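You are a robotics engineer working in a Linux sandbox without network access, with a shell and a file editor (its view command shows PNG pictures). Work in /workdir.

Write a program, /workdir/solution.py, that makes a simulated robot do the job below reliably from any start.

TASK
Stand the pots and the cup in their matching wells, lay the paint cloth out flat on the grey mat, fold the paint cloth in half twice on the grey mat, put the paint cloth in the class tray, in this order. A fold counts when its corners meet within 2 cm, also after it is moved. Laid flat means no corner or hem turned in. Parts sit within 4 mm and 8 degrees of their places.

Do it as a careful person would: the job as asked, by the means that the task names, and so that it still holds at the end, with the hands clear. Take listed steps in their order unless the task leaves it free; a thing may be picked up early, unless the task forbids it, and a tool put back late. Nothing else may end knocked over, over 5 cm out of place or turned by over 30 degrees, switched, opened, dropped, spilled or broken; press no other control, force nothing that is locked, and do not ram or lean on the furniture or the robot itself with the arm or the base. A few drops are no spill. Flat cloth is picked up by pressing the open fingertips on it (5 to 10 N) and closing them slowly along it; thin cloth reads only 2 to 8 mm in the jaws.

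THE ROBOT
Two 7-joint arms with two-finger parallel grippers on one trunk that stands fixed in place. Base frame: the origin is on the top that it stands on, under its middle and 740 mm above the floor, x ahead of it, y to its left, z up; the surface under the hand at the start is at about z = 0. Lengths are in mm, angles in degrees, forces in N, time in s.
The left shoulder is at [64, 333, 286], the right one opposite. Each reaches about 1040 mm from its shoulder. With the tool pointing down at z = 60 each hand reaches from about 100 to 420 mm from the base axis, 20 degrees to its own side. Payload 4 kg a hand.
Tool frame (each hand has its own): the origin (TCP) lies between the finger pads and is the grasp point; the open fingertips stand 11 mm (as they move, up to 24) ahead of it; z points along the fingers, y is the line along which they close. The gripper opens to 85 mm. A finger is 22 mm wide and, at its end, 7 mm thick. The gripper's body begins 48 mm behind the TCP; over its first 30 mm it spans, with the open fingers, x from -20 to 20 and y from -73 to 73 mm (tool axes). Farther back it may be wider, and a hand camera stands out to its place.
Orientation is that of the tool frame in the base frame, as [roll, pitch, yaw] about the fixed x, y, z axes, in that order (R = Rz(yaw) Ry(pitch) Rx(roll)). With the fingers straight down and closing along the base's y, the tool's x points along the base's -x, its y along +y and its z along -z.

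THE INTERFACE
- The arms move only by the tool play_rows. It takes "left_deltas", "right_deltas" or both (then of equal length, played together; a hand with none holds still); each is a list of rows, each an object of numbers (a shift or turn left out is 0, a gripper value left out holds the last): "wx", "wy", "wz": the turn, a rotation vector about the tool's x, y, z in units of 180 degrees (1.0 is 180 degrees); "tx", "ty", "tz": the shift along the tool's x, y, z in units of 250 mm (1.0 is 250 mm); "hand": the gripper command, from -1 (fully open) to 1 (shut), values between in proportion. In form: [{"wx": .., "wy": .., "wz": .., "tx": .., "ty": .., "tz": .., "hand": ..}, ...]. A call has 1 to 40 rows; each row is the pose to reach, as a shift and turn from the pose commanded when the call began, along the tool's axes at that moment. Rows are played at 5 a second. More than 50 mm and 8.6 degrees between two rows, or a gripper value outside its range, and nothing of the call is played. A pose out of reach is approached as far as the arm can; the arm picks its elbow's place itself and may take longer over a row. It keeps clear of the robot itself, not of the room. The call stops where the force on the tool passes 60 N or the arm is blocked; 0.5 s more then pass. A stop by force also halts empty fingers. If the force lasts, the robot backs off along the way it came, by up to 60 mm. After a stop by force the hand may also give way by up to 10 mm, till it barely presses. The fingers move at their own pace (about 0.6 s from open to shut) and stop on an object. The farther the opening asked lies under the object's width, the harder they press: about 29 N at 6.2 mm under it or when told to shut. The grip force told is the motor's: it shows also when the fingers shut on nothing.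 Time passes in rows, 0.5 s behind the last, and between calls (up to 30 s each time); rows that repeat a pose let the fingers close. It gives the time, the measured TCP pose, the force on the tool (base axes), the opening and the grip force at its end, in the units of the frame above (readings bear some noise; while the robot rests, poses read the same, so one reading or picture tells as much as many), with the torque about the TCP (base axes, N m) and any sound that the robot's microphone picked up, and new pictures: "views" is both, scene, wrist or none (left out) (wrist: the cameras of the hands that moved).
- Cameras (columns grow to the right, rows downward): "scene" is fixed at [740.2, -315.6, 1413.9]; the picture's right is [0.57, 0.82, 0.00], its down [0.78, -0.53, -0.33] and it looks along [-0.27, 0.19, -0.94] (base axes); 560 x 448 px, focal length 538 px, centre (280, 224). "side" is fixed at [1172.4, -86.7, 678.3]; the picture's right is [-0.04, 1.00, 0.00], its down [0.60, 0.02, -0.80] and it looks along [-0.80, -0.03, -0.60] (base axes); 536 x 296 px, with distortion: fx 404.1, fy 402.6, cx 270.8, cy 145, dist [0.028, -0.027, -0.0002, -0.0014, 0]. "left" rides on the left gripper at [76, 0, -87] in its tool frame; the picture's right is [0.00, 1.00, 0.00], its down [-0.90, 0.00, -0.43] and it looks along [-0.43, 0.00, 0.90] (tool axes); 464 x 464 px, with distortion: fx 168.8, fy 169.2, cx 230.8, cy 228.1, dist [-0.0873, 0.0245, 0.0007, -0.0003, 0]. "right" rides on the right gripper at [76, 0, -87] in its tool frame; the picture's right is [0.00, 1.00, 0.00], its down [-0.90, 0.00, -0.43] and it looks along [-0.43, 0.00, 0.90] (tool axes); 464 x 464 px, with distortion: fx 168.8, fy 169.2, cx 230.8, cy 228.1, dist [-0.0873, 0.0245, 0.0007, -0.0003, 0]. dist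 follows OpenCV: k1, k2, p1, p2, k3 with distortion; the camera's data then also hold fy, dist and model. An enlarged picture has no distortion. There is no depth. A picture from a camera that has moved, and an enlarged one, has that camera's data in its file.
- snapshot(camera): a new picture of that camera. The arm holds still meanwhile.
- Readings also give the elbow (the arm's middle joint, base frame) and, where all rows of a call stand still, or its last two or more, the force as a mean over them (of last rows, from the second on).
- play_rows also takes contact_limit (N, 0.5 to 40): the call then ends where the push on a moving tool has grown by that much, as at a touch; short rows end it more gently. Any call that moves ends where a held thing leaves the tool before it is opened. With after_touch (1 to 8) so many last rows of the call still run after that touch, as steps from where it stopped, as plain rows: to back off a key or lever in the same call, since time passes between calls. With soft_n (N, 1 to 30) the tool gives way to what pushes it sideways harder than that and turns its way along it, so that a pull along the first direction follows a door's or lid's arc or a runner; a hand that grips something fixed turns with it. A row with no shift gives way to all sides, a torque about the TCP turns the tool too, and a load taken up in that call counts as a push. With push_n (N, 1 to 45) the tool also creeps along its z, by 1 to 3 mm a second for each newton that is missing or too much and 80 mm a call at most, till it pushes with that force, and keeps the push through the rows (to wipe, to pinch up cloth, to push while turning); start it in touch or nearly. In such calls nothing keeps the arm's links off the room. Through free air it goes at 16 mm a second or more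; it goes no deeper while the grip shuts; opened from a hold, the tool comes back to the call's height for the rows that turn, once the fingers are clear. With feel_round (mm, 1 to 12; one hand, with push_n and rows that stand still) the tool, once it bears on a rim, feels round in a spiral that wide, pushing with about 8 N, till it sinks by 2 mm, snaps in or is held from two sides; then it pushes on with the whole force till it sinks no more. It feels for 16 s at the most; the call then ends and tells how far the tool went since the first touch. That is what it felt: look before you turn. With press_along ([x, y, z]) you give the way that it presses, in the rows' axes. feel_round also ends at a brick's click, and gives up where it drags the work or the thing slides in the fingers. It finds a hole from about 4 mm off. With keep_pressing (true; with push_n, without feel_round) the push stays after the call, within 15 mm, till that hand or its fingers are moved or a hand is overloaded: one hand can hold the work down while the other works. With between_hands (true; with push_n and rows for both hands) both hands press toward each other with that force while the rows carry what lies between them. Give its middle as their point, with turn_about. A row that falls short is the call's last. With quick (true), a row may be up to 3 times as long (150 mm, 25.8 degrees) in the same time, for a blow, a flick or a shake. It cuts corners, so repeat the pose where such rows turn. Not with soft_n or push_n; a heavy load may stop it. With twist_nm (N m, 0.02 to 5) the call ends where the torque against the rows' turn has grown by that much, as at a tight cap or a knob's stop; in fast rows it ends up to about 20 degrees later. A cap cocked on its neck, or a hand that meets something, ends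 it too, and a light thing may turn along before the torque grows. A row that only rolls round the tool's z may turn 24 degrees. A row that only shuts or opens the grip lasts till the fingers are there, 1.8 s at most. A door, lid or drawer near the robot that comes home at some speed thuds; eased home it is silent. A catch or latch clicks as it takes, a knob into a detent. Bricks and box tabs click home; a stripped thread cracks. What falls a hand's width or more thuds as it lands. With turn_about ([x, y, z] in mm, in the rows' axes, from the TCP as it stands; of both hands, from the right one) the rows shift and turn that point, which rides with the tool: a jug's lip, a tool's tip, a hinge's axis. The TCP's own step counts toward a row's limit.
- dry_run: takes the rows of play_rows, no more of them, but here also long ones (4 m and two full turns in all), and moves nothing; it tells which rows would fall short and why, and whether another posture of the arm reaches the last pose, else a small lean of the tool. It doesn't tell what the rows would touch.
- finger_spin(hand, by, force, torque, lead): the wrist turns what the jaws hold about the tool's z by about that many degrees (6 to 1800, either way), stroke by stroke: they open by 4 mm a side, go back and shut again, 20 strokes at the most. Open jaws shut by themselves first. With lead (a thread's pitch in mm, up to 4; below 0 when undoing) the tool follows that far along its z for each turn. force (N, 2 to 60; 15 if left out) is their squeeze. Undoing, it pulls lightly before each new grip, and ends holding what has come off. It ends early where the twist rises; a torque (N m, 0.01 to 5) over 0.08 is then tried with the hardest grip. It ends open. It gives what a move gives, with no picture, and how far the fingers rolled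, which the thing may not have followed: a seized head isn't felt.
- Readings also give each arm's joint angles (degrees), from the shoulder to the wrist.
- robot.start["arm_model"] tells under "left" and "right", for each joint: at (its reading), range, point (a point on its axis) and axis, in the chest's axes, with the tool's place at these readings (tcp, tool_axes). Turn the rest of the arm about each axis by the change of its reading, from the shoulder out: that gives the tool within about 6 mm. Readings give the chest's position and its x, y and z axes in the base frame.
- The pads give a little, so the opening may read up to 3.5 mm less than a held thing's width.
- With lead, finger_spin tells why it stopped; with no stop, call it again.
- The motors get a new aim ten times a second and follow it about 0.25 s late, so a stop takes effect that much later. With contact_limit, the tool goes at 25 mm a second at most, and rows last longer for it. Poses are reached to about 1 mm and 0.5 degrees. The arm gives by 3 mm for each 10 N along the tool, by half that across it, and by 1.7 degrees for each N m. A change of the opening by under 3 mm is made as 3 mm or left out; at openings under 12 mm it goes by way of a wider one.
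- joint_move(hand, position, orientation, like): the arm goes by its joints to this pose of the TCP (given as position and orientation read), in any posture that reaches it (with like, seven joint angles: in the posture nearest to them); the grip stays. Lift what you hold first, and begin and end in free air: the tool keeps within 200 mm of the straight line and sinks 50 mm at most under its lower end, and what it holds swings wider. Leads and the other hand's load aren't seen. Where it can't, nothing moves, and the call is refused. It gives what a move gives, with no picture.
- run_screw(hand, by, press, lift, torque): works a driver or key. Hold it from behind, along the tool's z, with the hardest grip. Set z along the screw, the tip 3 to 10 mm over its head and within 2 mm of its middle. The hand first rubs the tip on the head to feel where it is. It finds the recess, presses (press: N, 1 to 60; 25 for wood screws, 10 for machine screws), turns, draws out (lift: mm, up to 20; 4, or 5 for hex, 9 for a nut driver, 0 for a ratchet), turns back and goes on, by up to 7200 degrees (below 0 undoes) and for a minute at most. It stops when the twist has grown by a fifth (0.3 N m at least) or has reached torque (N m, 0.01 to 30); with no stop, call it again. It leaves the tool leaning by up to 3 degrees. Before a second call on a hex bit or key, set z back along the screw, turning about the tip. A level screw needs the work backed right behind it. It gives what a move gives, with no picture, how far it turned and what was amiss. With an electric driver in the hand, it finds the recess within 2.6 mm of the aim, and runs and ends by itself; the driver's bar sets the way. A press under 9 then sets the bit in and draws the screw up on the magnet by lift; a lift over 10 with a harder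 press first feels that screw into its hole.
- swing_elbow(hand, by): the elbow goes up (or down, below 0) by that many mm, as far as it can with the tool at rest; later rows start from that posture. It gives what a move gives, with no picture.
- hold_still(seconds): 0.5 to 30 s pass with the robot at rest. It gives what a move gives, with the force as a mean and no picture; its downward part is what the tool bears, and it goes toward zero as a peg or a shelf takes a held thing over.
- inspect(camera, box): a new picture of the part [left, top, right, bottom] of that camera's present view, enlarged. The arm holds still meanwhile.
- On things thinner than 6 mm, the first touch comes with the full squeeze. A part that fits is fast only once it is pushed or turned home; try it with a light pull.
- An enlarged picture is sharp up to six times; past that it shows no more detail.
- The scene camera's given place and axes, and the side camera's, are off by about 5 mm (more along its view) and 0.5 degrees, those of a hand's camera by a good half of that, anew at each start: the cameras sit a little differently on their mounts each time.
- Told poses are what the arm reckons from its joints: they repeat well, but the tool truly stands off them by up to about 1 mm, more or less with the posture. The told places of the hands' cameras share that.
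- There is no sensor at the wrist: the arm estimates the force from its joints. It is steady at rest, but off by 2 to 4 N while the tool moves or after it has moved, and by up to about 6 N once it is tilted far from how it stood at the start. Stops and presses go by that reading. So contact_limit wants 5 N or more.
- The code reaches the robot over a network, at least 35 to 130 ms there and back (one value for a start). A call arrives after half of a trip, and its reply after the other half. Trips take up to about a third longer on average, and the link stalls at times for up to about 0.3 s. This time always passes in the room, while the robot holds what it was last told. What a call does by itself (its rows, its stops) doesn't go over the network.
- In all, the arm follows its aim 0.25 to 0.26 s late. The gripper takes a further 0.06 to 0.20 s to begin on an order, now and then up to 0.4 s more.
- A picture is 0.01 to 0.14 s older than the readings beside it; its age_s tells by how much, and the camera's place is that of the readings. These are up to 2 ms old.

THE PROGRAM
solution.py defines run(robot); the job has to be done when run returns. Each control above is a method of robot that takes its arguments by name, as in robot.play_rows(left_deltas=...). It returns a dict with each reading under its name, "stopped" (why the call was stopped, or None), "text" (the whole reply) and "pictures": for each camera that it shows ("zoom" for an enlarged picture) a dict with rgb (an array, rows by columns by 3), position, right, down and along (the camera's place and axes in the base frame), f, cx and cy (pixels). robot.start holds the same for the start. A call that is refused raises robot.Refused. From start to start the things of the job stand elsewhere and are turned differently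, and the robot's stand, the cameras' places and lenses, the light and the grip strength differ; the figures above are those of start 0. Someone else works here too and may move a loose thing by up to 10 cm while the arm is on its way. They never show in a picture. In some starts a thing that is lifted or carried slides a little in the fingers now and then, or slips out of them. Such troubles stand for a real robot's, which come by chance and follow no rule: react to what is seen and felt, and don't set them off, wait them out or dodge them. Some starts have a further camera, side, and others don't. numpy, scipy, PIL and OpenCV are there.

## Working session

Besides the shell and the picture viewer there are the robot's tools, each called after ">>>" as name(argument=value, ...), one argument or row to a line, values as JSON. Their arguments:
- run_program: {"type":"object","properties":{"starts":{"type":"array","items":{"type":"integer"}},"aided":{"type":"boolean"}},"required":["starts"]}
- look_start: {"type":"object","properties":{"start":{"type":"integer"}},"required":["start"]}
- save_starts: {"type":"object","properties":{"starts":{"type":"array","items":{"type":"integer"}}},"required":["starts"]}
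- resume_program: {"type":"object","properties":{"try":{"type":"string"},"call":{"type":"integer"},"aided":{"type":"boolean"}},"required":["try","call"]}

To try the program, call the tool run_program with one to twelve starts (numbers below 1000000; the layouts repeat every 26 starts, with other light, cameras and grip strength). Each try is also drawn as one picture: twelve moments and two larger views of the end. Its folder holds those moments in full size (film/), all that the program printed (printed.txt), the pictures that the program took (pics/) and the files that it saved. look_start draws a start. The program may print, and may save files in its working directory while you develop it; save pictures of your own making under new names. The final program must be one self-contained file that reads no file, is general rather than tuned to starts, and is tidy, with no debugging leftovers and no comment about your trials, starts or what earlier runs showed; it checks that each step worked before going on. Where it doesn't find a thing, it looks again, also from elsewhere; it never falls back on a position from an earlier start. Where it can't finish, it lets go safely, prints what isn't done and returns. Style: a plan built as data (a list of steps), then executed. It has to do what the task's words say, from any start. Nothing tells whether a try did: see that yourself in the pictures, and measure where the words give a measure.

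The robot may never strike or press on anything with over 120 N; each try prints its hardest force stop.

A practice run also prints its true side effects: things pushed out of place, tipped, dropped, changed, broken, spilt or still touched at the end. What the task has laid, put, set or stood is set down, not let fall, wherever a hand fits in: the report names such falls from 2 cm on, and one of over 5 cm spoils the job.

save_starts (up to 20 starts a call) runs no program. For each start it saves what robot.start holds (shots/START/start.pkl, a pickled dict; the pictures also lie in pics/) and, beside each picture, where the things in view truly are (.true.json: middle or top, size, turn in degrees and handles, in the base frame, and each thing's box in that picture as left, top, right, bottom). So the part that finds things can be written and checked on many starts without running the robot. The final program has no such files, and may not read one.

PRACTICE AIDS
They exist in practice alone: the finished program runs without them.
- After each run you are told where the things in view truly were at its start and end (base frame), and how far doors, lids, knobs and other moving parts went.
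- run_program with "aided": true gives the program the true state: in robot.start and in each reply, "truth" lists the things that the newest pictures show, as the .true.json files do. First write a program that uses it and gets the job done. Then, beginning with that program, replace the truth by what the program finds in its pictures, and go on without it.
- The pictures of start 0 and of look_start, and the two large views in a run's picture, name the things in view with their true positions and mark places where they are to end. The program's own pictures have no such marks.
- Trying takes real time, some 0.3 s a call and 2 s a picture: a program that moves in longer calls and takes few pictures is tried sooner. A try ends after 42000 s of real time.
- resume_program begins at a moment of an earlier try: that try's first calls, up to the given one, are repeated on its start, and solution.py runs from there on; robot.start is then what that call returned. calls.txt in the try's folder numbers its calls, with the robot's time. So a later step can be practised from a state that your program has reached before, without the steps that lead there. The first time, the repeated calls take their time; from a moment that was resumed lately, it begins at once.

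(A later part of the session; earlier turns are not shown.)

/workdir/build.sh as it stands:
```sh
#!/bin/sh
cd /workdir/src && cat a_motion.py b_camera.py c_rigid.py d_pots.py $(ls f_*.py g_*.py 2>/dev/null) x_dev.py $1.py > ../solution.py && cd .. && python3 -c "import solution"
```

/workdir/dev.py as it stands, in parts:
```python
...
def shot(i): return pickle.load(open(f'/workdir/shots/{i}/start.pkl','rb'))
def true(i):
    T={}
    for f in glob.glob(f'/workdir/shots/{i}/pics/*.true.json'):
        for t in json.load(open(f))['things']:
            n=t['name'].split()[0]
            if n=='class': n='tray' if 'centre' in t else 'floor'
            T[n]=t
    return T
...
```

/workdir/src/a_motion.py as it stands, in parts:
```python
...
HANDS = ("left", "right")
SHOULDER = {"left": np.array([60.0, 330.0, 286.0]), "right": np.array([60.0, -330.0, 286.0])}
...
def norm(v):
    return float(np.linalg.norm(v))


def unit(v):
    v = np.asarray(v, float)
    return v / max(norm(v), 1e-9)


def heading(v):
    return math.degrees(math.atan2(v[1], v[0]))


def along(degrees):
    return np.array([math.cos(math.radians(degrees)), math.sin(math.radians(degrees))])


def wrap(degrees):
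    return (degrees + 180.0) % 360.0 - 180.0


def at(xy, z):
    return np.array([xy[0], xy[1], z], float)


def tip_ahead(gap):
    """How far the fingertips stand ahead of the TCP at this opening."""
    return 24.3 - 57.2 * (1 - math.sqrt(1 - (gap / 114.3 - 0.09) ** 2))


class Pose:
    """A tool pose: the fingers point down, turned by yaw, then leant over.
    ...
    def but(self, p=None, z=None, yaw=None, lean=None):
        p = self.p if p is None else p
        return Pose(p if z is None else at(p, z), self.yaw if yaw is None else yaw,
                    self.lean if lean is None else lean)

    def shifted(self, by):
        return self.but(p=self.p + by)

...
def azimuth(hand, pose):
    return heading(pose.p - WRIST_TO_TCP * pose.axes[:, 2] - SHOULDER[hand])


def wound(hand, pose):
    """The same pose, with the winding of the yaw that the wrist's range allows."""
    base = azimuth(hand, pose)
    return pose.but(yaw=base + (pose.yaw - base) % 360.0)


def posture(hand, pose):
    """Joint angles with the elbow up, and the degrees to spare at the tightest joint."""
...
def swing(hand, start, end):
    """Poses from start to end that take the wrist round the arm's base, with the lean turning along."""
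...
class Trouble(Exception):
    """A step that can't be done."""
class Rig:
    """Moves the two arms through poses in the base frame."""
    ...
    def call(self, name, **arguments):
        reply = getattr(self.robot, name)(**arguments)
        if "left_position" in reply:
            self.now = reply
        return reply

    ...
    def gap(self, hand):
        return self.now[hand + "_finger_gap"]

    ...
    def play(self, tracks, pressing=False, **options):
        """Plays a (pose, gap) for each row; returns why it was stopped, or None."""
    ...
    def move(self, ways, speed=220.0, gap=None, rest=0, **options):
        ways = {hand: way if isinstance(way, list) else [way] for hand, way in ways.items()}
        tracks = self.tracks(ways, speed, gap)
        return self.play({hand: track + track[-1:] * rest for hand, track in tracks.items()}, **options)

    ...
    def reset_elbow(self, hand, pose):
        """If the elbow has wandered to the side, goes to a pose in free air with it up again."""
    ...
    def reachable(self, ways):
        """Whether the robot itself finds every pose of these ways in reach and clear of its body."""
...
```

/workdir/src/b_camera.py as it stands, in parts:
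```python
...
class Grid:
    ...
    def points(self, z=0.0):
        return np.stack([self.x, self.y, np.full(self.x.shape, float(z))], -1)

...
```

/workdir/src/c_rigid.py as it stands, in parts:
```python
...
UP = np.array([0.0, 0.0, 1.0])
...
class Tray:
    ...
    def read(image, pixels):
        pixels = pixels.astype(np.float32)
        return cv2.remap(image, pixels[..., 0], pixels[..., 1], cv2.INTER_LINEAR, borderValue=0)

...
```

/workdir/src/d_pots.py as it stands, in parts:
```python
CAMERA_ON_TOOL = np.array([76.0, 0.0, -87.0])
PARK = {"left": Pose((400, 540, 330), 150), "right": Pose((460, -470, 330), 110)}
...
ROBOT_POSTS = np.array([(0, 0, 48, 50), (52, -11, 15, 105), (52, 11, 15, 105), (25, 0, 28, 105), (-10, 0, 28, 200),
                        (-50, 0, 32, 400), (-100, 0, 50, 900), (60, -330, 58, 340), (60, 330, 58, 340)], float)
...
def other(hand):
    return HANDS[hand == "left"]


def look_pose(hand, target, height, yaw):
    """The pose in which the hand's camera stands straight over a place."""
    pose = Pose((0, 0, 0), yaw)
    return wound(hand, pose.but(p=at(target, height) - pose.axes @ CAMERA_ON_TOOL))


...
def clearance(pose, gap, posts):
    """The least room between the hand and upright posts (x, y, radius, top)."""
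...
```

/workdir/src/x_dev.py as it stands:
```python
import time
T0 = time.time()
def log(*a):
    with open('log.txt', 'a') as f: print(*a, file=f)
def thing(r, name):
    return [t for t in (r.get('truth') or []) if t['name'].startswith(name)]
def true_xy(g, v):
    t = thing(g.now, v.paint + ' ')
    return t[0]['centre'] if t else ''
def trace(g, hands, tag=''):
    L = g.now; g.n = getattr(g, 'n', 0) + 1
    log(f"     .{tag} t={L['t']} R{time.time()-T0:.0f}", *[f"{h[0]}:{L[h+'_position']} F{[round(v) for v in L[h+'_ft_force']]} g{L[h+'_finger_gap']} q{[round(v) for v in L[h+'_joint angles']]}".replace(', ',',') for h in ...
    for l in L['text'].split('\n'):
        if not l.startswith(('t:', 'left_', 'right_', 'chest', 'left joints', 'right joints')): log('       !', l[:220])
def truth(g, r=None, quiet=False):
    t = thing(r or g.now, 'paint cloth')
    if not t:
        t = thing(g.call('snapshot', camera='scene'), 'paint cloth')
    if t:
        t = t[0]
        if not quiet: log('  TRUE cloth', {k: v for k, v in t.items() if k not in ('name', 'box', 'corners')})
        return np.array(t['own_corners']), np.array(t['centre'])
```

View /workdir/v/a.png

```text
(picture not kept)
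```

```bash
cd /workdir
head -24 runs/009_start2/log.txt | cut -c1-260; python3 - <<'EOF'
import dev
s=dev.shot(0)
for h in ('left','right'):
    m=s['arm_model'][h]
    print(h,[ (j['range']) for j in (m['joints'] if isinstance(m,dict) and 'joints' in m else m)] if True else '')
for i in range(26):
    T=dev.true(i); print(i, T['grey']['top'][:2], T['paint']['centre'], [c[:2] for c in T['paint']['own_corners']])
EOF
```

```text
/workdir/runs/009_start2
inset 22
  TRUE cloth {'centre': [229.0, -322.0, 22.0], 'top_z': 73.0, 'own_corners': [[240.0, -328.0, 1.0], [128.0, -376.0, 2.0], [305.0, -412.0, 1.0], [307.0, -189.0, 1.0]], 'lies_open': 0.29}
  plan 61 {'right': (150, [5.0, -3.0])}
   dry: right hand would fall short: row 7, 8, 9, 10, 11, 12, 13, 15, 16, 17, 18 (row 7: joint 6, 7 at its end (1 is at the shoulder); short by 4.0 mm and 31.
  plan 62 {'right': (330, [5.0, -3.0])}
   dry: every row is in reach
     . t=6.1 R23 l:[399.5,540.3,330.2] F[0,-2,0] g30.0 q[-26,12,8,88,-2,79,64] r:[296.1,-211.4,95.8] F[-1,0,2] g30.0 q[149,-37,112,135,45,42,79] 
     . t=7.3 R30 r:[296.5,-212.2,35.8] F[-2,1,0] g30.0 q[160,-42,128,138,61,32,67] 
     . t=8.7 R42 r:[296.9,-211.9,26.0] F[-2,0,12] g30.8 q[162,-44,130,138,64,30,64] 
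     . t=11.6 R77 r:[297.0,-212.3,26.8] F[-4,-1,9] g2.0 q[162,-44,130,138,64,31,64] 
     . t=15.9 R130 r:[448.4,-131.2,468.4] F[-3,1,-1] g2.0 q[161,-29,94,63,35,107,127] 
     . t=17.5 R149 r:[450.9,-55.1,366.0] F[-1,0,2] g2.0 q[175,-42,94,69,44,103,112] 
       ! right hand out of reach, approached as far as the arm can: row 5 (row 5: joint 1 at its end (1 is at the shoulder); short by 27.0 mm and 0.0 degrees)
     . t=19.6 R168 r:[450.9,-56.1,375.9] F[-1,0,0] g45.2 q[175,-43,92,68,45,104,112] 
       ! right hand out of reach, approached as far as the arm can: row 5 (row 5: joint 1 at its end (1 is at the shoulder); short by 15.0 mm and 0.0 degrees)
     . t=21.2 R175 l:[399.9,540.1,330.0] F[0,-2,1] g85.2 q[-26,12,8,88,-2,79,62] r:[452.0,-55.4,376.6] F[-2,0,0] g85.2 q[175,-44,90,67,46,106,110] right left
       ! right hand out of reach, approached as far as the arm can: row 2 (row 2: joint 1 at its end (1 is at the shoulder); short by 12.0 mm and 7.0 degrees)
LOOK kite
  TRUE cloth {'centre': [463.0, -63.0, 30.0], 'top_z': 90.0, 'own_corners': [[359.0, -41.0, 10.0], [489.0, -88.0, 5.0], [439.0, -102.0, 10.0], [333.0, -92.0, 41.0]], 'lies_open': 0.22}
  plan 73 {'left': (91, [-0.0, 0.0]), 'right': (271, [0.0, -0.0])}
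   dry: left hand would fall short: row 8, 9 (row 8: the arm would meet the other arm; short by 24.0 mm and 0.0 degrees; another posture of the arm reaches th
  plan 100 {'left': (271, [0.0, -0.0]), 'right': (91, [-0.0, 0.0])}
   dry: left hand would fall short: row 10 (row 10: the arm would meet the other arm; short by 51.0 mm and 0.0 degrees; another posture of the arm reaches theTraceback (most recent call last):
  File "<stdin>", line 5, in <module>
TypeError: string indices must be integers, not 'str'
```

```bash
cd /workdir && for s in 0 10 13 22 25; do echo == $s; grep -o 'r:\[[^]]*\] F\[[^]]*\] g[0-9.]* q\[[^]]*\]' runs/009_start$s/log.txt | sed 's/ F\[[^]]*\]//' | awk 'NR<=7 || NR%6==0' | head -12; done; python3 - <<'EOF'
import dev
s=dev.shot(0)
print(s['arm_model']['right'])
for i in range(26):
    T=dev.true(i); print(i, T['grey']['top'][:2], T['paint']['centre'], [[round(v) for v in c[:2]] for c in T['paint']['own_corners']], dev.shot(i)['right_joint angles'][2], dev.shot(i)['left_joint angles'][2])
EOF
```

```text
== 0
r:[284.7,-285.5,95.8] g29.9 q[9,21,4,133,-7,39,-9]
r:[284.8,-285.4,37.2] g29.9 q[8,31,2,136,-9,25,-7]
r:[285.2,-285.3,27.0] g29.9 q[7,33,1,136,-10,23,-6]
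r:[285.4,-286.3,27.3] g3.5 q[7,33,1,136,-10,23,-6]
r:[449.0,-233.1,469.5] g1.5 q[19,13,8,61,-2,106,-12]
r:[452.8,260.7,30.0] g1.5 q[57,73,3,30,-3,77,-55]
r:[453.0,261.1,90.6] g44.9 q[57,70,4,26,-3,84,-56]
r:[413.8,-138.7,25.5] g3.5 q[31,38,4,115,-5,27,-29]
r:[424.7,-89.2,35.8] g30.4 q[25,40,-12,108,15,33,42]
r:[415.5,18.3,362.1] g84.7 q[40,26,-8,63,3,91,-3]
r:[261.4,-69.5,316.5] g1.5 q[6,-6,-26,114,-23,62,66]
r:[553.1,131.8,35.7] g29.9 q[40,72,-8,33,5,81,-32]
== 10
r:[250.4,-198.7,95.5] g29.9 q[15,24,-7,131,-12,41,-26]
r:[251.2,-199.1,38.0] g29.9 q[15,34,-7,133,-13,29,-24]
r:[251.2,-199.0,27.1] g29.9 q[15,36,-8,134,-14,26,-23]
r:[251.5,-199.2,27.5] g2.0 q[14,36,-8,134,-14,26,-23]
r:[399.7,-131.5,470.7] g2.0 q[37,12,9,62,-2,105,-28]
r:[398.4,356.6,30.0] g2.0 q[65,71,6,35,-6,62,-62]
r:[399.0,354.9,88.8] g44.9 q[65,68,6,32,-6,68,-62]
r:[466.3,53.0,26.3] g2.0 q[46,51,5,82,-6,47,-29]
r:[359.6,137.0,361.7] g84.8 q[55,36,-5,46,3,98,-2]
r:[644.2,-27.1,319.1] g1.5 q[22,42,-12,44,8,82,59]
r:[548.4,-22.1,35.7] g29.9 q[26,53,-11,76,11,51,54]
r:[558.5,-29.6,27.4] g2.0 q[25,55,-12,75,12,52,50]
== 13
r:[285.5,-217.5,96.3] g30.0 q[21,22,1,129,-8,40,-17]
r:[285.4,-217.2,36.5] g30.0 q[20,32,0,132,-10,27,-14]
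r:[285.6,-217.0,26.4] g30.0 q[19,34,-1,132,-11,25,-14]
r:[286.0,-216.7,26.9] g2.4 q[19,34,-1,133,-11,25,-14]
r:[450.7,-181.2,469.7] g2.4 q[29,16,13,58,-4,107,-18]
r:[446.0,309.4,32.1] g2.4 q[60,75,8,26,-8,74,-56]
r:[446.1,306.7,89.1] g45.1 q[60,71,8,23,-8,80,-57]
r:[498.1,-61.0,25.8] g4.1 q[36,47,8,92,-9,41,-18]
r:[402.6,90.8,362.6] g84.8 q[51,33,0,51,0,96,0]
r:[360.5,-41.2,73.2] g0.0 q[42,33,-3,111,4,36,18]
r:[508.6,167.5,26.7] g2.4 q[51,60,5,60,-3,53,-19]
r:[551.1,160.8,35.6] g30.5 q[47,77,21,21,-24,89,-29]
== 22
r:[241.6,-391.8,96.6] g29.9 q[-2,26,19,130,-6,49,14]
r:[242.0,-391.3,37.4] g29.9 q[-3,36,17,132,-11,38,18]
r:[242.1,-391.3,27.2] g30.4 q[-4,38,16,132,-12,36,19]
r:[242.1,-390.5,28.1] g2.0 q[-4,38,16,132,-12,36,19]
r:[398.5,-330.9,470.1] g2.0 q[5,4,6,72,0,103,1]
r:[398.0,160.7,30.3] g2.0 q[53,55,-4,72,4,53,-58]
r:[399.3,161.6,89.3] g44.7 q[53,50,-4,69,3,60,-57]
r:[471.0,-181.8,26.1] g2.3 q[18,41,-2,108,2,31,-12]
r:[345.6,-53.3,362.9] g85.3 q[34,12,-12,83,2,86,-2]
r:[502.1,-79.2,74.8] g0.0 q[16,44,-22,91,20,49,78]
r:[433.8,-69.7,26.6] g0.0 q[40,40,10,110,-22,26,-123]
r:[519.9,143.9,37.5] g30.4 q[41,68,-1,40,-10,78,-58]
== 25
r:[230.8,-263.3,96.3] g30.0 q[5,24,0,133,-13,46,-12]
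r:[230.8,-264.1,38.2] g30.0 q[4,35,-2,136,-15,33,-9]
r:[230.5,-263.9,27.2] g30.4 q[3,37,-2,136,-16,30,-8]
r:[230.4,-263.4,27.6] g2.0 q[3,37,-3,136,-16,30,-8]
r:[179.9,-98.7,469.0] g2.0 q[18,-7,-36,82,-4,104,-100]
r:[527.5,243.6,28.9] g2.0 q[45,75,-26,30,27,72,-104]
r:[527.1,243.6,89.3] g44.9 q[46,72,-26,25,26,79,-102]
r:[333.4,9.1,26.8] g4.3 q[36,43,-22,108,27,34,-117]
r:[353.6,41.4,362.1] g85.0 q[21,32,-58,67,27,94,-21]
r:[511.7,-59.7,74.1] g0.0 q[2,57,-55,86,50,64,19]
r:[456.0,127.2,25.5] g2.3 q[31,63,-39,69,40,61,-47]
r:[218.4,140.1,37.1] g30.0 q[44,61,-56,90,57,66,10]
{'at': [5.93, 25.8, 46.67, 79.83, -18.63, 82.25, -139.65], 'range': [[-175.0, 175.0], [-126.0, 126.0], [-175.0, 175.0], [2.0, 145.0], [-175.0, 175.0], [-117.0, 117.0], [-175.0, 175.0]], 'point': [[60.0, -330.0, -128.3], [60.6, -335.3, 0.0], [152.3, -332.2, 189.4], [247.1, -318.0, 376.8], [408.2, -446.9, 346.7], [488.3, -514.7, 332.4], [488.4, -514.6, 164.9]], 'axis': [[0.0, 0.0, 1.0], [-0.1032, 0.9947, 0.0], [-0.4329, -0.0449, -0.9003], [0.5806, 0.7501, -0.3166], [-0.7552, 0.6415, 0.135], [0.6474, 0.7621, 0.0], [0.0001, -0.0001, 1.0]], 'slides': [False, False, False, False, False, False, False], 'tcp': [488.4, -514.6, 22.9], 'tool_axes': [[-1.0, 0.0, 0.0001], [0.0, 1.0, 0.0001], [-0.0001, 0.0001, -1.0]]}
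0 [410.0, 120.0] [259.0, -411.0, 21.0] [[284, -421], [195, -478], [350, -474], [284, -260]] 46.7 9.8
1 [410.0, 170.0] [245.0, -337.0, 22.0] [[265, -333], [189, -408], [326, -391], [267, -185]] 15.6 -25.3
2 [410.0, 220.0] [229.0, -322.0, 22.0] [[240, -328], [128, -376], [305, -412], [307, -189]] 79.0 -29.3
3 [410.0, 170.0] [261.0, -328.0, 20.0] [[278, -332], [193, -413], [354, -360], [282, -171]] 37.7 17.3
4 [410.0, 170.0] [226.0, -357.0, 24.0] [[249, -349], [150, -424], [295, -419], [258, -212]] 23.1 -14.8
5 [410.0, 170.0] [243.0, -375.0, 22.0] [[257, -385], [166, -437], [328, -409], [273, -213]] 53.2 2.9
6 [410.0, 170.0] [263.0, -335.0, 21.0] [[281, -352], [188, -428], [345, -392], [293, -184]] 28.1 -11.9
7 [410.0, 120.0] [263.0, -396.0, 22.0] [[289, -406], [178, -483], [347, -448], [275, -240]] 43.1 -33.1
8 [410.0, 170.0] [249.0, -365.0, 23.0] [[258, -368], [164, -434], [336, -397], [287, -205]] 79.0 1.1
9 [410.0, 170.0] [253.0, -362.0, 23.0] [[279, -360], [191, -430], [328, -426], [289, -217]] 40.9 4.0
10 [360.0, 220.0] [210.0, -327.0, 22.0] [[234, -326], [135, -421], [302, -382], [250, -173]] 41.0 -14.3
11 [360.0, 220.0] [219.0, -315.0, 21.0] [[231, -313], [136, -396], [316, -341], [229, -156]] 22.1 -46.6
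12 [410.0, 170.0] [250.0, -387.0, 23.0] [[271, -391], [174, -449], [324, -468], [300, -241]] 53.7 -42.3
13 [410.0, 170.0] [273.0, -345.0, 19.0] [[287, -344], [193, -434], [363, -382], [282, -192]] 47.2 -30.2
14 [360.0, 220.0] [210.0, -329.0, 24.0] [[220, -322], [125, -390], [284, -358], [265, -178]] 88.2 -25.7
15 [410.0, 170.0] [262.0, -329.0, 19.0] [[285, -328], [197, -439], [343, -396], [261, -169]] 29.0 -19.1
16 [410.0, 170.0] [262.0, -318.0, 20.0] [[287, -332], [188, -387], [363, -381], [280, -160]] 93.1 1.4
17 [410.0, 170.0] [274.0, -324.0, 20.0] [[289, -325], [191, -411], [359, -381], [281, -161]] 24.9 -0.5
18 [410.0, 170.0] [250.0, -332.0, 20.0] [[264, -335], [164, -405], [328, -386], [283, -177]] 53.5 -22.8
19 [360.0, 170.0] [195.0, -394.0, 22.0] [[220, -406], [117, -490], [285, -447], [233, -244]] 30.2 7.7
20 [410.0, 170.0] [273.0, -333.0, 22.0] [[284, -325], [182, -408], [357, -364], [315, -174]] 37.8 -3.0
21 [410.0, 220.0] [255.0, -342.0, 21.0] [[277, -334], [199, -407], [338, -402], [274, -196]] 41.5 3.6
22 [360.0, 20.0] [208.0, -515.0, 21.0] [[230, -519], [141, -590], [275, -579], [237, -365]] 52.1 18.3
23 [410.0, 70.0] [268.0, -467.0, 24.0] [[279, -467], [181, -535], [360, -507], [314, -317]] 32.4 5.9
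24 [360.0, 170.0] [204.0, -347.0, 20.0] [[216, -355], [126, -438], [300, -403], [201, -192]] 67.0 8.1
25 [360.0, 120.0] [182.0, -384.0, 24.0] [[195, -380], [97, -451], [266, -420], [229, -237]] 35.6 -15.7
```

```bash
cd /workdir && cp src/f_hands.py src/old_f_hands.txt && cat > src/f_hands.py <<'EOF'

LONG, SHORT = 390.0, 270.0
DIAGONAL = math.hypot(LONG, SHORT)
TIP = tip_ahead(0)
PINCH_GAP, PINCH_PRESS = 44.0, 2.0
Pinch = collections.namedtuple("Pinch", "xy across top")


def tip_pose(point, yaw, lean):
    pose = Pose((0, 0, 0), yaw, lean)
    return pose.but(p=point - TIP * pose.axes[:, 2])


def tip_of(pose):
    return pose.p + TIP * pose.axes[:, 2]


def pressed(pose, gap, depth):
    """The pose with the fingertips, at this opening, that much lower than the shut ones were."""
    return pose.shifted((TIP - tip_ahead(gap)) * pose.axes[:, 2] - depth * UP)


def easy(hand, pose):
    joints, spare = posture(hand, pose)
    return spare > 9 and joints[1] > 7


def eased(hand, point, yaw, apart=(0.0, 0.0)):
    """The pose with the fingertips at a point that leans as little as the arm's joints allow, or None."""
    outward = unit(point[:2] - SHOULDER[hand][:2])
    poses = (tip_pose(point, yaw, apart + lean * outward) for lean in sorted(range(-72, 49, 6), key=abs))
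    return next((pose for pose in poses if easy(hand, pose)), None)


def pinch_pose(hand, pinch, yaw, apart=(0.0, 0.0)):
    """The pose in which both fingertips bear on the cloth alike, or None."""
    least = apart @ along(yaw)
    for tilt in sorted(range(-42, 43, 6), key=lambda tilt: abs(tilt - least)):
        point = at(pinch.xy, pinch.top + 11 * abs(math.sin(math.radians(tilt))))
        pose = wound(hand, tip_pose(point, yaw, tilt * along(yaw)))
        if easy(hand, pose) and clearance(pose, PINCH_GAP, ROBOT_POSTS) > 10:
            return pose
    return None


def leans_apart(points):
    """How each of two hands that work close together leans away from the other."""
    if len(points) < 2:
        return [np.zeros(2)]
    between = (points[0] - points[1])[:2]
    lean = unit(between) * np.clip((230 - norm(between)) / 6, 0, 20)
    return [lean, -lean]


def follow(starts, paths):
    """Each hand's poses along its path of (fingertip point, turn since the start), or None."""
    ways = {hand: [] for hand in starts}
    for stage in zip(*paths):
        for hand, (point, turn), apart in zip(starts, stage, leans_apart([point for point, _ in stage])):
            ways[hand].append(eased(hand, point, starts[hand].yaw + turn, apart))
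            if ways[hand][-1] is None:
                return None
    return ways


def drape(end, way, hang, floor=0.0):
    """Fingertip points that lay hanging cloth down behind the hand. They begin flatly, to sweep its tail back."""
    rest = hang - 35
    steps = [(112 + 1.03 * rest, hang + 20)] + [(12 + 1.03 * z, z) for z in (rest, (rest + 10) / 2, 10)] + [(0, 4)]
    return [at(end - way * back, floor + z) for back, z in steps]


class ClothHands:
    """Pinches cloth with one hand or both, carries it and lets it go."""

    def __init__(self, rig):
        self.rig = rig
        self.gap = PINCH_GAP

    def approach(self, poses):
        """Ways to just over these poses, with an idle hand going out of the way."""
        ways = {}
        for hand in HANDS:
            here = self.rig.pose(hand)
            goal = poses[hand].shifted(70 * UP) if hand in poses else PARK[hand]
            if hand in poses or norm(here.p - goal.p) > 30:
                lifted = here.but(z=max(here.p[2], 130))
                ways[hand] = [lifted] + swing(hand, lifted, goal.but(z=max(goal.p[2], 130))) + [goal]
        count = max(map(len, ways.values()))
        return {hand: way[:-1] + way[-1:] * (count + 1 - len(way)) for hand, way in ways.items()}

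    def plan(self, choices, hands=HANDS):
        """The easiest of the choices (cost, pinches, paths, note) that the robot can play, or None."""
        options = []
        for cost, pinches, paths, note in choices:
            aparts = leans_apart([pinch.xy for pinch in pinches])
            for order in itertools.permutations(hands, len(pinches)):
                for sides in itertools.product((-90, 90), repeat=len(pinches)):
                    poses = {hand: pinch_pose(hand, pinch, pinch.across + side, apart)
                             for hand, pinch, side, apart in zip(order, pinches, sides, aparts)}
                    ways = None if None in poses.values() else follow(poses, paths)
                    if ways:
                        strain = self.strain({hand: [poses[hand]] + ways[hand] for hand in poses})
                        options.append((cost + strain, poses, ways, dict(zip(order, pinches)), note))
        for cost, poses, ways, pinches, note in sorted(options, key=lambda option: option[0])[:10]:
            log("  plan", round(cost), note, {h: (round(p.yaw), p.lean.round().tolist()) for h, p in poses.items()})  #D
            count = len(next(iter(ways.values()))) + 1
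            if self.rig.reachable({hand: way + ([poses[hand]] + ways[hand] if hand in poses else way[-1:] * count)
                                   for hand, way in self.approach(poses).items()}):
                return poses, ways, pinches, note
        return None

    def strain(self, ways):
        """What speaks against these ways: leans, far turns of the wrists, and hands or arms in each other's way."""
        cost = 0.0
        for hand, way in ways.items():
            cost += norm(way[0].lean) + np.mean([norm(pose.lean) for pose in way]) + norm(way[-1].lean)
            cost += 0.05 * abs(way[0].yaw - self.rig.pose(hand).yaw)
            cost += 0.6 * max(max(-pose.p[1] * np.sign(SHOULDER[hand][1]) + 0.3 * pose.p[2] for pose in way) - 300, 0)
            cost += 0.3 * max(max(abs(pose.yaw - azimuth(hand, pose) - 180) for pose in way) - 120, 0)
        if len(ways) == 2:
            pairs = list(zip(ways["left"], ways["right"]))
            cost += 0.5 * max(max(right.p[1] - left.p[1] + 40 for left, right in pairs), 0)
            cameras = [norm(left.p - right.p + (left.axes - right.axes) @ CAMERA_ON_TOOL) for left, right in pairs]
            cost += 0.3 * max(max(min(norm(pairs[0][0].p - pairs[0][1].p), 250) + 100 - apart
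                                  for apart in cameras), 0) * (norm(pairs[0][0].p - pairs[0][1].p) < 270)
        return cost

    def pinch(self, poses, slides=None):
        """Presses the open fingertips on the cloth and closes them along it.

        A hand with a slide moves that way as it closes, so that the finger on that side stays put."""
        rig, wide = self.rig, self.gap
        rig.move(self.approach(poses), gap=wide)
        rig.move({hand: pressed(pose, wide, -10) for hand, pose in poses.items()}, speed=120, gap=wide)
        steps = [(wide, depth) for depth in (-5, -1, PINCH_PRESS, PINCH_PRESS)]
        steps += [(gap, PINCH_PRESS) for gap in (*np.linspace(wide, 13, round(wide / 7))[1:], 0)] + [(0, 0.5)]
        tracks = {}
        for hand, pose in poses.items():
            slide = at(slides[hand], 0) / 2 if slides else np.zeros(3)
            tracks[hand] = [(pressed(pose, gap, depth).shifted(slide * (wide - gap)), gap) for gap, depth in steps]
        rig.play(tracks, pressing=True)
        log("PINCH", wide, {h: rig.gap(h) for h in poses})  #D

    def holding(self, hands):
        return all(self.rig.gap(hand) > 0.35 for hand in hands)

    def stretch(self, limit):
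        """Moves the hands apart till the cloth between them is taut; returns their distance."""
        rig = self.rig
        here = {hand: rig.pose(hand) for hand in HANDS}
        between = tip_of(here["left"]) - tip_of(here["right"])
        step = unit(between) * (limit - norm(between)) / 2
        rig.move({"left": here["left"].shifted(step), "right": here["right"].shifted(-step)}, speed=25, contact_limit=6)
        return norm(tip_of(rig.pose("left")) - tip_of(rig.pose("right")))

    def spread(self, outward):
        """Opens the fingers along the table while each hand moves outward, which draws its pleat flat."""
        steps = [(0, -4, -2), (0, -6, 1.2), (13, 0, 1.2), (22, 6, 1.2), (31, 12, 1.2), (40, 18, 1.2), (48, 26, 1.2),
                 (48, 32, 1.2), (48, 32, -6), (48, 32, -40)]
        tracks = {}
        for hand, way in outward.items():
            here = self.rig.pose(hand)
            axes = here.axes
            tracks[hand] = [(pressed(here, gap, depth + tip_of(here)[2] - 11 * abs(axes[2, 0]) - gap / 2 * abs(axes[2, 1]))
                             .shifted(at(way * out, 0)), gap) for gap, out, depth in steps]
        self.rig.play(tracks)

    def release(self, hands, forward=(0.0, 0.0)):
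        """Opens the fingers and tips the pleat over to the front."""
        here = {hand: self.rig.pose(hand) for hand in hands}
        moves = [(0, 0, 20), (0, 0, 40), (0, 0, 45), (8, 8, 45), (14, 25, 45), (14, 60, 45)]
        self.rig.play({hand: [(pose.shifted(at(np.multiply(forward, away), up)), gap) for away, up, gap in moves]
                       for hand, pose in here.items()})
EOF
cat > src/e9.py <<'EOF'
import os, re
INSET = 34.0
def look(g, xy, tag, zoom=True):
    yaw = heading(np.asarray(xy[:2]) - SHOULDER['right'][:2]) + 180
    pose = look_pose('right', xy, 450, yaw)
    here = {h: g.pose(h) for h in HANDS}
    ways = {}
    for h, goal in (('left', PARK['left'].but(yaw=180)), ('right', pose)):
        up = here[h].but(z=max(here[h].p[2], 130)); ways[h] = [up, goal]
    g.move(ways, gap=85, rest=1, views='wrist')
    log('LOOK', tag, g.now['t'])
    C, m = truth(g)
    if zoom: g.call('inspect', camera='right', box=[112, 20, 352, 260])
    if time.time() - T0 > 3300: raise Trouble('time')
    for h in HANDS:
        if abs(g.now[h + '_joint angles'][2]) > 40: g.reset_elbow(h, g.pose(h))
    return C[:, :2], m

def one_hand(g, H, mat, corner, inward):
    choices = []
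    for dev in (0, -25, 25):
      for way, ex in ((90, 190), (90, 140), (-90, 230), (0, 210), (45, 200), (135, 200)):
        d = along(way); end = np.array([440, mat[1]]) + d * ex
        xy = corner + INSET * along(inward + dev / 2); q = xy + 22 * along(inward + dev)
        t = wrap(way + 180 - inward - dev)
        top = at(np.maximum(q, (330, -1000)), 445)
        choices.append((abs(dev) * 0.3 + 0.1 * abs(t) + (way != 90) * 20 + (ex == 140) * 8, [Pinch(xy, inward + dev, 0)],
                        [[(at(q, 40), 0), (at(q + 40 * along(inward), 250), 0), (top, 0)] + [(p, t) for p in drape(end, d, 425)]], way))
    poses, ways, P, way = H.plan(choices)
    H.pinch(poses, {h: along(p.across) for h, p in P.items()})
    g.move({h: w[:4] for h, w in ways.items()}, rest=3); g.move({h: w[4:] for h, w in ways.items()}, speed=150)
    H.spread({h: along(way) for h in poses})

def two_hand(g, H, mat, pinches, body, guess):
    a, b = pinches[0].xy, pinches[1].xy
    if a[1] < b[1]: pinches = pinches[::-1]; a, b = b, a
    y0 = np.clip(0, mat[1] - 50, mat[1] + 50)
    turn = wrap(90 - heading(a - b)); span = min(norm(a - b) - 44, guess[0])
    turns = [wrap(-90 - pinches[0].across), wrap(90 - pinches[1].across)]
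    ways_ = [0, 180] if body is None else [180 if along(heading(body) + turn)[0] > 0 else 0]
    choices = []
    for way in ways_:
        d = along(way); end = np.array([435, y0]) + d * (guess[1] / 2 - 6); mid = drape(end, d, guess[1])
        paths = []
        for p, s, t in zip(pinches, (1, -1), turns):
            q = p.xy + 22 * along(p.across); o = np.array([0, s * span / 2, 0])
            paths.append([(at(q, 35), 0), (at((q + (mid[0] + o)[:2]) / 2, guess[1] * 0.75), t / 2), (mid[0] + o, t)] + [(m + (0, s * guess[0] / 2, 0), t) for m in mid])
        choices.append((0, pinches, paths, way))
    poses, ways, P, way = H.plan(choices)
    H.pinch(poses, {h: along(p.across) for h, p in P.items()})
    g.move({h: w[:1] for h, w in ways.items()}, speed=100)
    if not H.holding(HANDS):
        log('MISSED'); g.move({h: g.pose(h).shifted(-28 * UP) for h in HANDS}); H.release(HANDS); return False
    g.move({h: w[1:3] for h, w in ways.items()}, speed=170, rest=1, views='wrist'); truth(g)
    span = H.stretch(guess[0] + 50); log('SPAN', span, guess)
    span -= 8; d = along(way); end = np.array([435, y0]) + d * (guess[1] / 2 - 6)
    ways = follow({h: g.pose(h) for h in HANDS}, [[(p + (0, s * span / 2, 0), 0) for p in drape(end, d, guess[1])] for s in (1, -1)])
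    g.move(ways, speed=140, rest=1, views='wrist'); truth(g)
    H.spread({'left': along(90), 'right': along(-90)})
    return True

def hem_pinches(a, b, inside):
    e = unit(b - a); n = np.array([-e[1], e[0]]); n *= np.sign(n @ (inside[:2] - a))
    return [Pinch(a + e * INSET + n * 12, heading(e), 0), Pinch(b - e * INSET + n * 12, heading(-e), 0)], n

def midfold(g, H, a, b, across, half, centres, insets, top, dirs=(1, -1)):
    e = unit(b - a); P = [Pinch(a + e * insets[0], heading(across), top), Pinch(b - e * insets[1], heading(across), top)]
    mid = (a + b) / 2; choices = []; hang = half - 22
    for s in dirs:
      for centre in centres:
        d = across * s; end = centre + d * (half / 2 - 20)
        choices.append((0, P, [[(at(p.xy, 30), 0), (at(p.xy, hang + 20), 0)] + [(q + at(p.xy - mid, 0), 0) for q in drape(end, d, hang)] for p in P], d))
    poses, ways, P, d = H.plan(choices)
    H.pinch(poses)
    g.move({h: w[:1] for h, w in ways.items()}, speed=80, views='wrist'); truth(g)
    g.move({h: w[1:3] for h, w in ways.items()}, speed=140, rest=3, views='wrist'); truth(g)
    g.move({h: w[3:] for h, w in ways.items()}, speed=110, views='wrist'); truth(g)
    H.release(poses, d)
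    return d, [tip_of(w[-1])[:2] for w in ways.values()]

def run(robot):
    g = Rig(robot); H = ClothHands(g); log(os.getcwd())
    S = int(re.search(r'start(\d+)', os.getcwd())[1])
    mat = np.array(thing(robot.start, 'grey mat')[0]['top'])[:2]
    try:
        C, m = truth(g); C = C[:, :2]
        g.reset_elbow('left', PARK['left']); g.reset_elbow('right', PARK['right'].but(yaw=170))
        one_hand(g, H, mat, C[3], heading(m[:2] - C[3]))
        for _ in range(2):
            C, m = look(g, (430, mat[1] - 30), 'kite')
            d = unit(C[1] - C[3])
            if two_hand(g, H, mat, [Pinch(C[3] + INSET * d, heading(d), 0), Pinch(C[1] - INSET * d, heading(-d), 0)], None, (370, 215)): break
        last = None
        for k in range(4):
            C, m = look(g, (430, mat[1] - 40), 'pass%d' % k)
            if k >= 2 and thing(g.now, 'paint cloth') is not None and g.open >= 0.96 and min(norm(C[0] - C[2]), norm(C[1] - C[3])) > 460: break
            pairs = sorted([(0, 1), (2, 3)], key=lambda p: -norm(C[p[0]] - C[p[1]]) + 100 * (p == last))
            i, j = pairs[0]
            P, n = hem_pinches(C[i], C[j], m)
            if k == 3: break
            if two_hand(g, H, mat, P, n, (290, 252)): last = (i, j)
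        u = unit(C[0] + C[3] - C[1] - C[2]); m = C.mean(0)
        H.gap = (44, 38, 50)[S % 3]
        cs = [np.array([435, y]) for y in (mat[1] - 140, mat[1] - 80, mat[1] - 20)]
        d, ends = midfold(g, H, (C[0] + C[1]) / 2, (C[2] + C[3]) / 2, u, 195, cs, (13, 13), 0)
        C, m = look(g, np.mean(ends, 0) - d * 75, 'fold1')
        log('MISMATCH1', round(norm(C[0] - C[1])), round(norm(C[2] - C[3])))
        v = unit(C[2] + C[3] - C[0] - C[1]); a = C.mean(0); b = np.mean(ends, 0) + d * 18
        H.gap = (46, 56)[S % 2]
        d2, ends = midfold(g, H, a, b, v * -np.sign(v[0]), 135, [np.array([x, (a + b)[1] / 2]) for x in (400, 440)], (14, 16), 1)
        C, m = look(g, np.mean(ends, 0) - d2 * 45, 'fold2')
        log('MISMATCH2', round(max(norm(p - q) for p in C for q in C)))
        a = np.mean(ends, 0) + d2 * (18 - 14); e = unit(ends[0] - ends[1])
        tray = mat + (85, -482); end = tray + (27 - 67 + 18, 0); choices = []
        H.gap = (44, 60)[S // 2 % 2]
        for turn in (wrap(180 - heading(d2)), wrap(180 - heading(d2)) - 360, wrap(180 - heading(d2)) + 360):
            lay = drape(end, along(180), 122, 8)
            choices.append((abs(turn) * 0.1, [Pinch(a, heading(e), 2)], [[(at(a, 30), 0), (at(a - 60 * d2, 165), 0), (at((a + lay[0][:2]) / 2, 170), turn / 2), (lay[0] + 20 * UP, turn)] + [(q, turn) for q in lay]], turn))
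        poses, ways, P, _ = H.plan(choices, ['right'])
        H.pinch(poses)
        g.move({h: w[:1] for h, w in ways.items()}, speed=80, views='wrist'); truth(g)
        g.move({h: w[1:5] for h, w in ways.items()}, speed=130, rest=3, views='wrist'); truth(g)
        g.move({h: w[5:] for h, w in ways.items()}, speed=90, views='wrist'); truth(g)
        here = g.pose('right')
        g.play({'right': [(pressed(here, q, p), q) for q, p in ((0, 3), (13, 3), (22, 3), (32, 3), (42, 3), (H.gap + 6, 3), (H.gap + 6, -5), (H.gap + 6, -45))]})
        C, m = look(g, tray, 'tray')
        log('MISMATCH3', round(max(norm(p - q) for p in C for q in C)))
    except Exception as e:
        import traceback; log(traceback.format_exc())
EOF
python3 - <<'EOF'
s=open('/workdir/src/x_dev.py').read()
s=s.replace("        t = t[0]\n","        t = t[0]; g.open = t.get('lies_open')\n")
open('/workdir/src/x_dev.py','w').write(s)
EOF
./build.sh e9; cat t8.py | head -60
```

```text
import sys; sys.path.insert(0,'/workdir')
import solution as S, numpy as np, dev, time, os
os.chdir('/tmp')
class R:
    class Refused(Exception): pass
    def __init__(s,i): s.start=dev.shot(i)
    def dry_run(s,**k): return {'text':'ok'}
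for i in (0,10,22,25,4):
    g=S.Rig(R(i)); H=S.ClothHands(g); T=dev.true(i); C=np.array(T['paint']['own_corners'])[:,:2]; m=np.array(T['paint']['centre']); mat=np.array(T['grey']['top'])[:2]
    print(i,mat,C[3])
    cur={}
    def mv(ways,**k):
        ways={h:(w if isinstance(w,list) else [w]) for h,w in ways.items()}
        for h in ways: cur[h]=ways[h][-1]
        print('   ',{h[0]:[(*p.p.round().astype(int).tolist(),round(p.yaw),round(S.norm(p.lean))) for p in (w[0],w[-1])] for h,w in ways.items()})
    g.move=mv; p0=g.pose; g.pose=lambda h: cur.get(h) or p0(h); S.truth=lambda g:None; H.holding=lambda h:True; H.stretch=lambda l:l-20; g.call0=g.call
    g.call=lambda n,**k: g.call0(n,**k) if n=='dry_run' else None
    H.pinch=lambda p:None; H.release=lambda *a:None
    t=time.time(); d=S.unit(m[:2]-C[3]); S.one_hand(g,H,mat,C[3]+25*d,S.heading(d))
    print(' diag'); S.two_hand(g,H,mat,[S.Pinch(mat+(40,140),-90,0),S.Pinch(mat+(40,-270),90,0)],230,180,426)
    y0=max(mat[1]-70,0); x0=mat[0]+70
    C=np.array([(x0-140,y0-180),(x0+140,y0-180),(x0+140,y0+180),(x0-140,y0+180)])
    print(' edge'); S.two_hand(g,H,mat,S.edge_pinches(C[1],C[2],C.mean(0),12),280,180,340)
    print(' edge'); S.two_hand(g,H,mat,S.edge_pinches(C[1],C[2],C.mean(0),12),280,0,340)
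    print(' fold'); S.fold(g,H,[(C[0], C[1], C[3], C[2]), (C[3], C[2], C[0], C[1])],12,0,0)
    n=np.array([0,-172]);a,b=C[3],C[2]
    print(' fold2'); S.fold(g, H, [(a, a + n, b, b + n), (b, b + n, a, a + n)], 12, 1, 0)
    print(time.time()-t)
```

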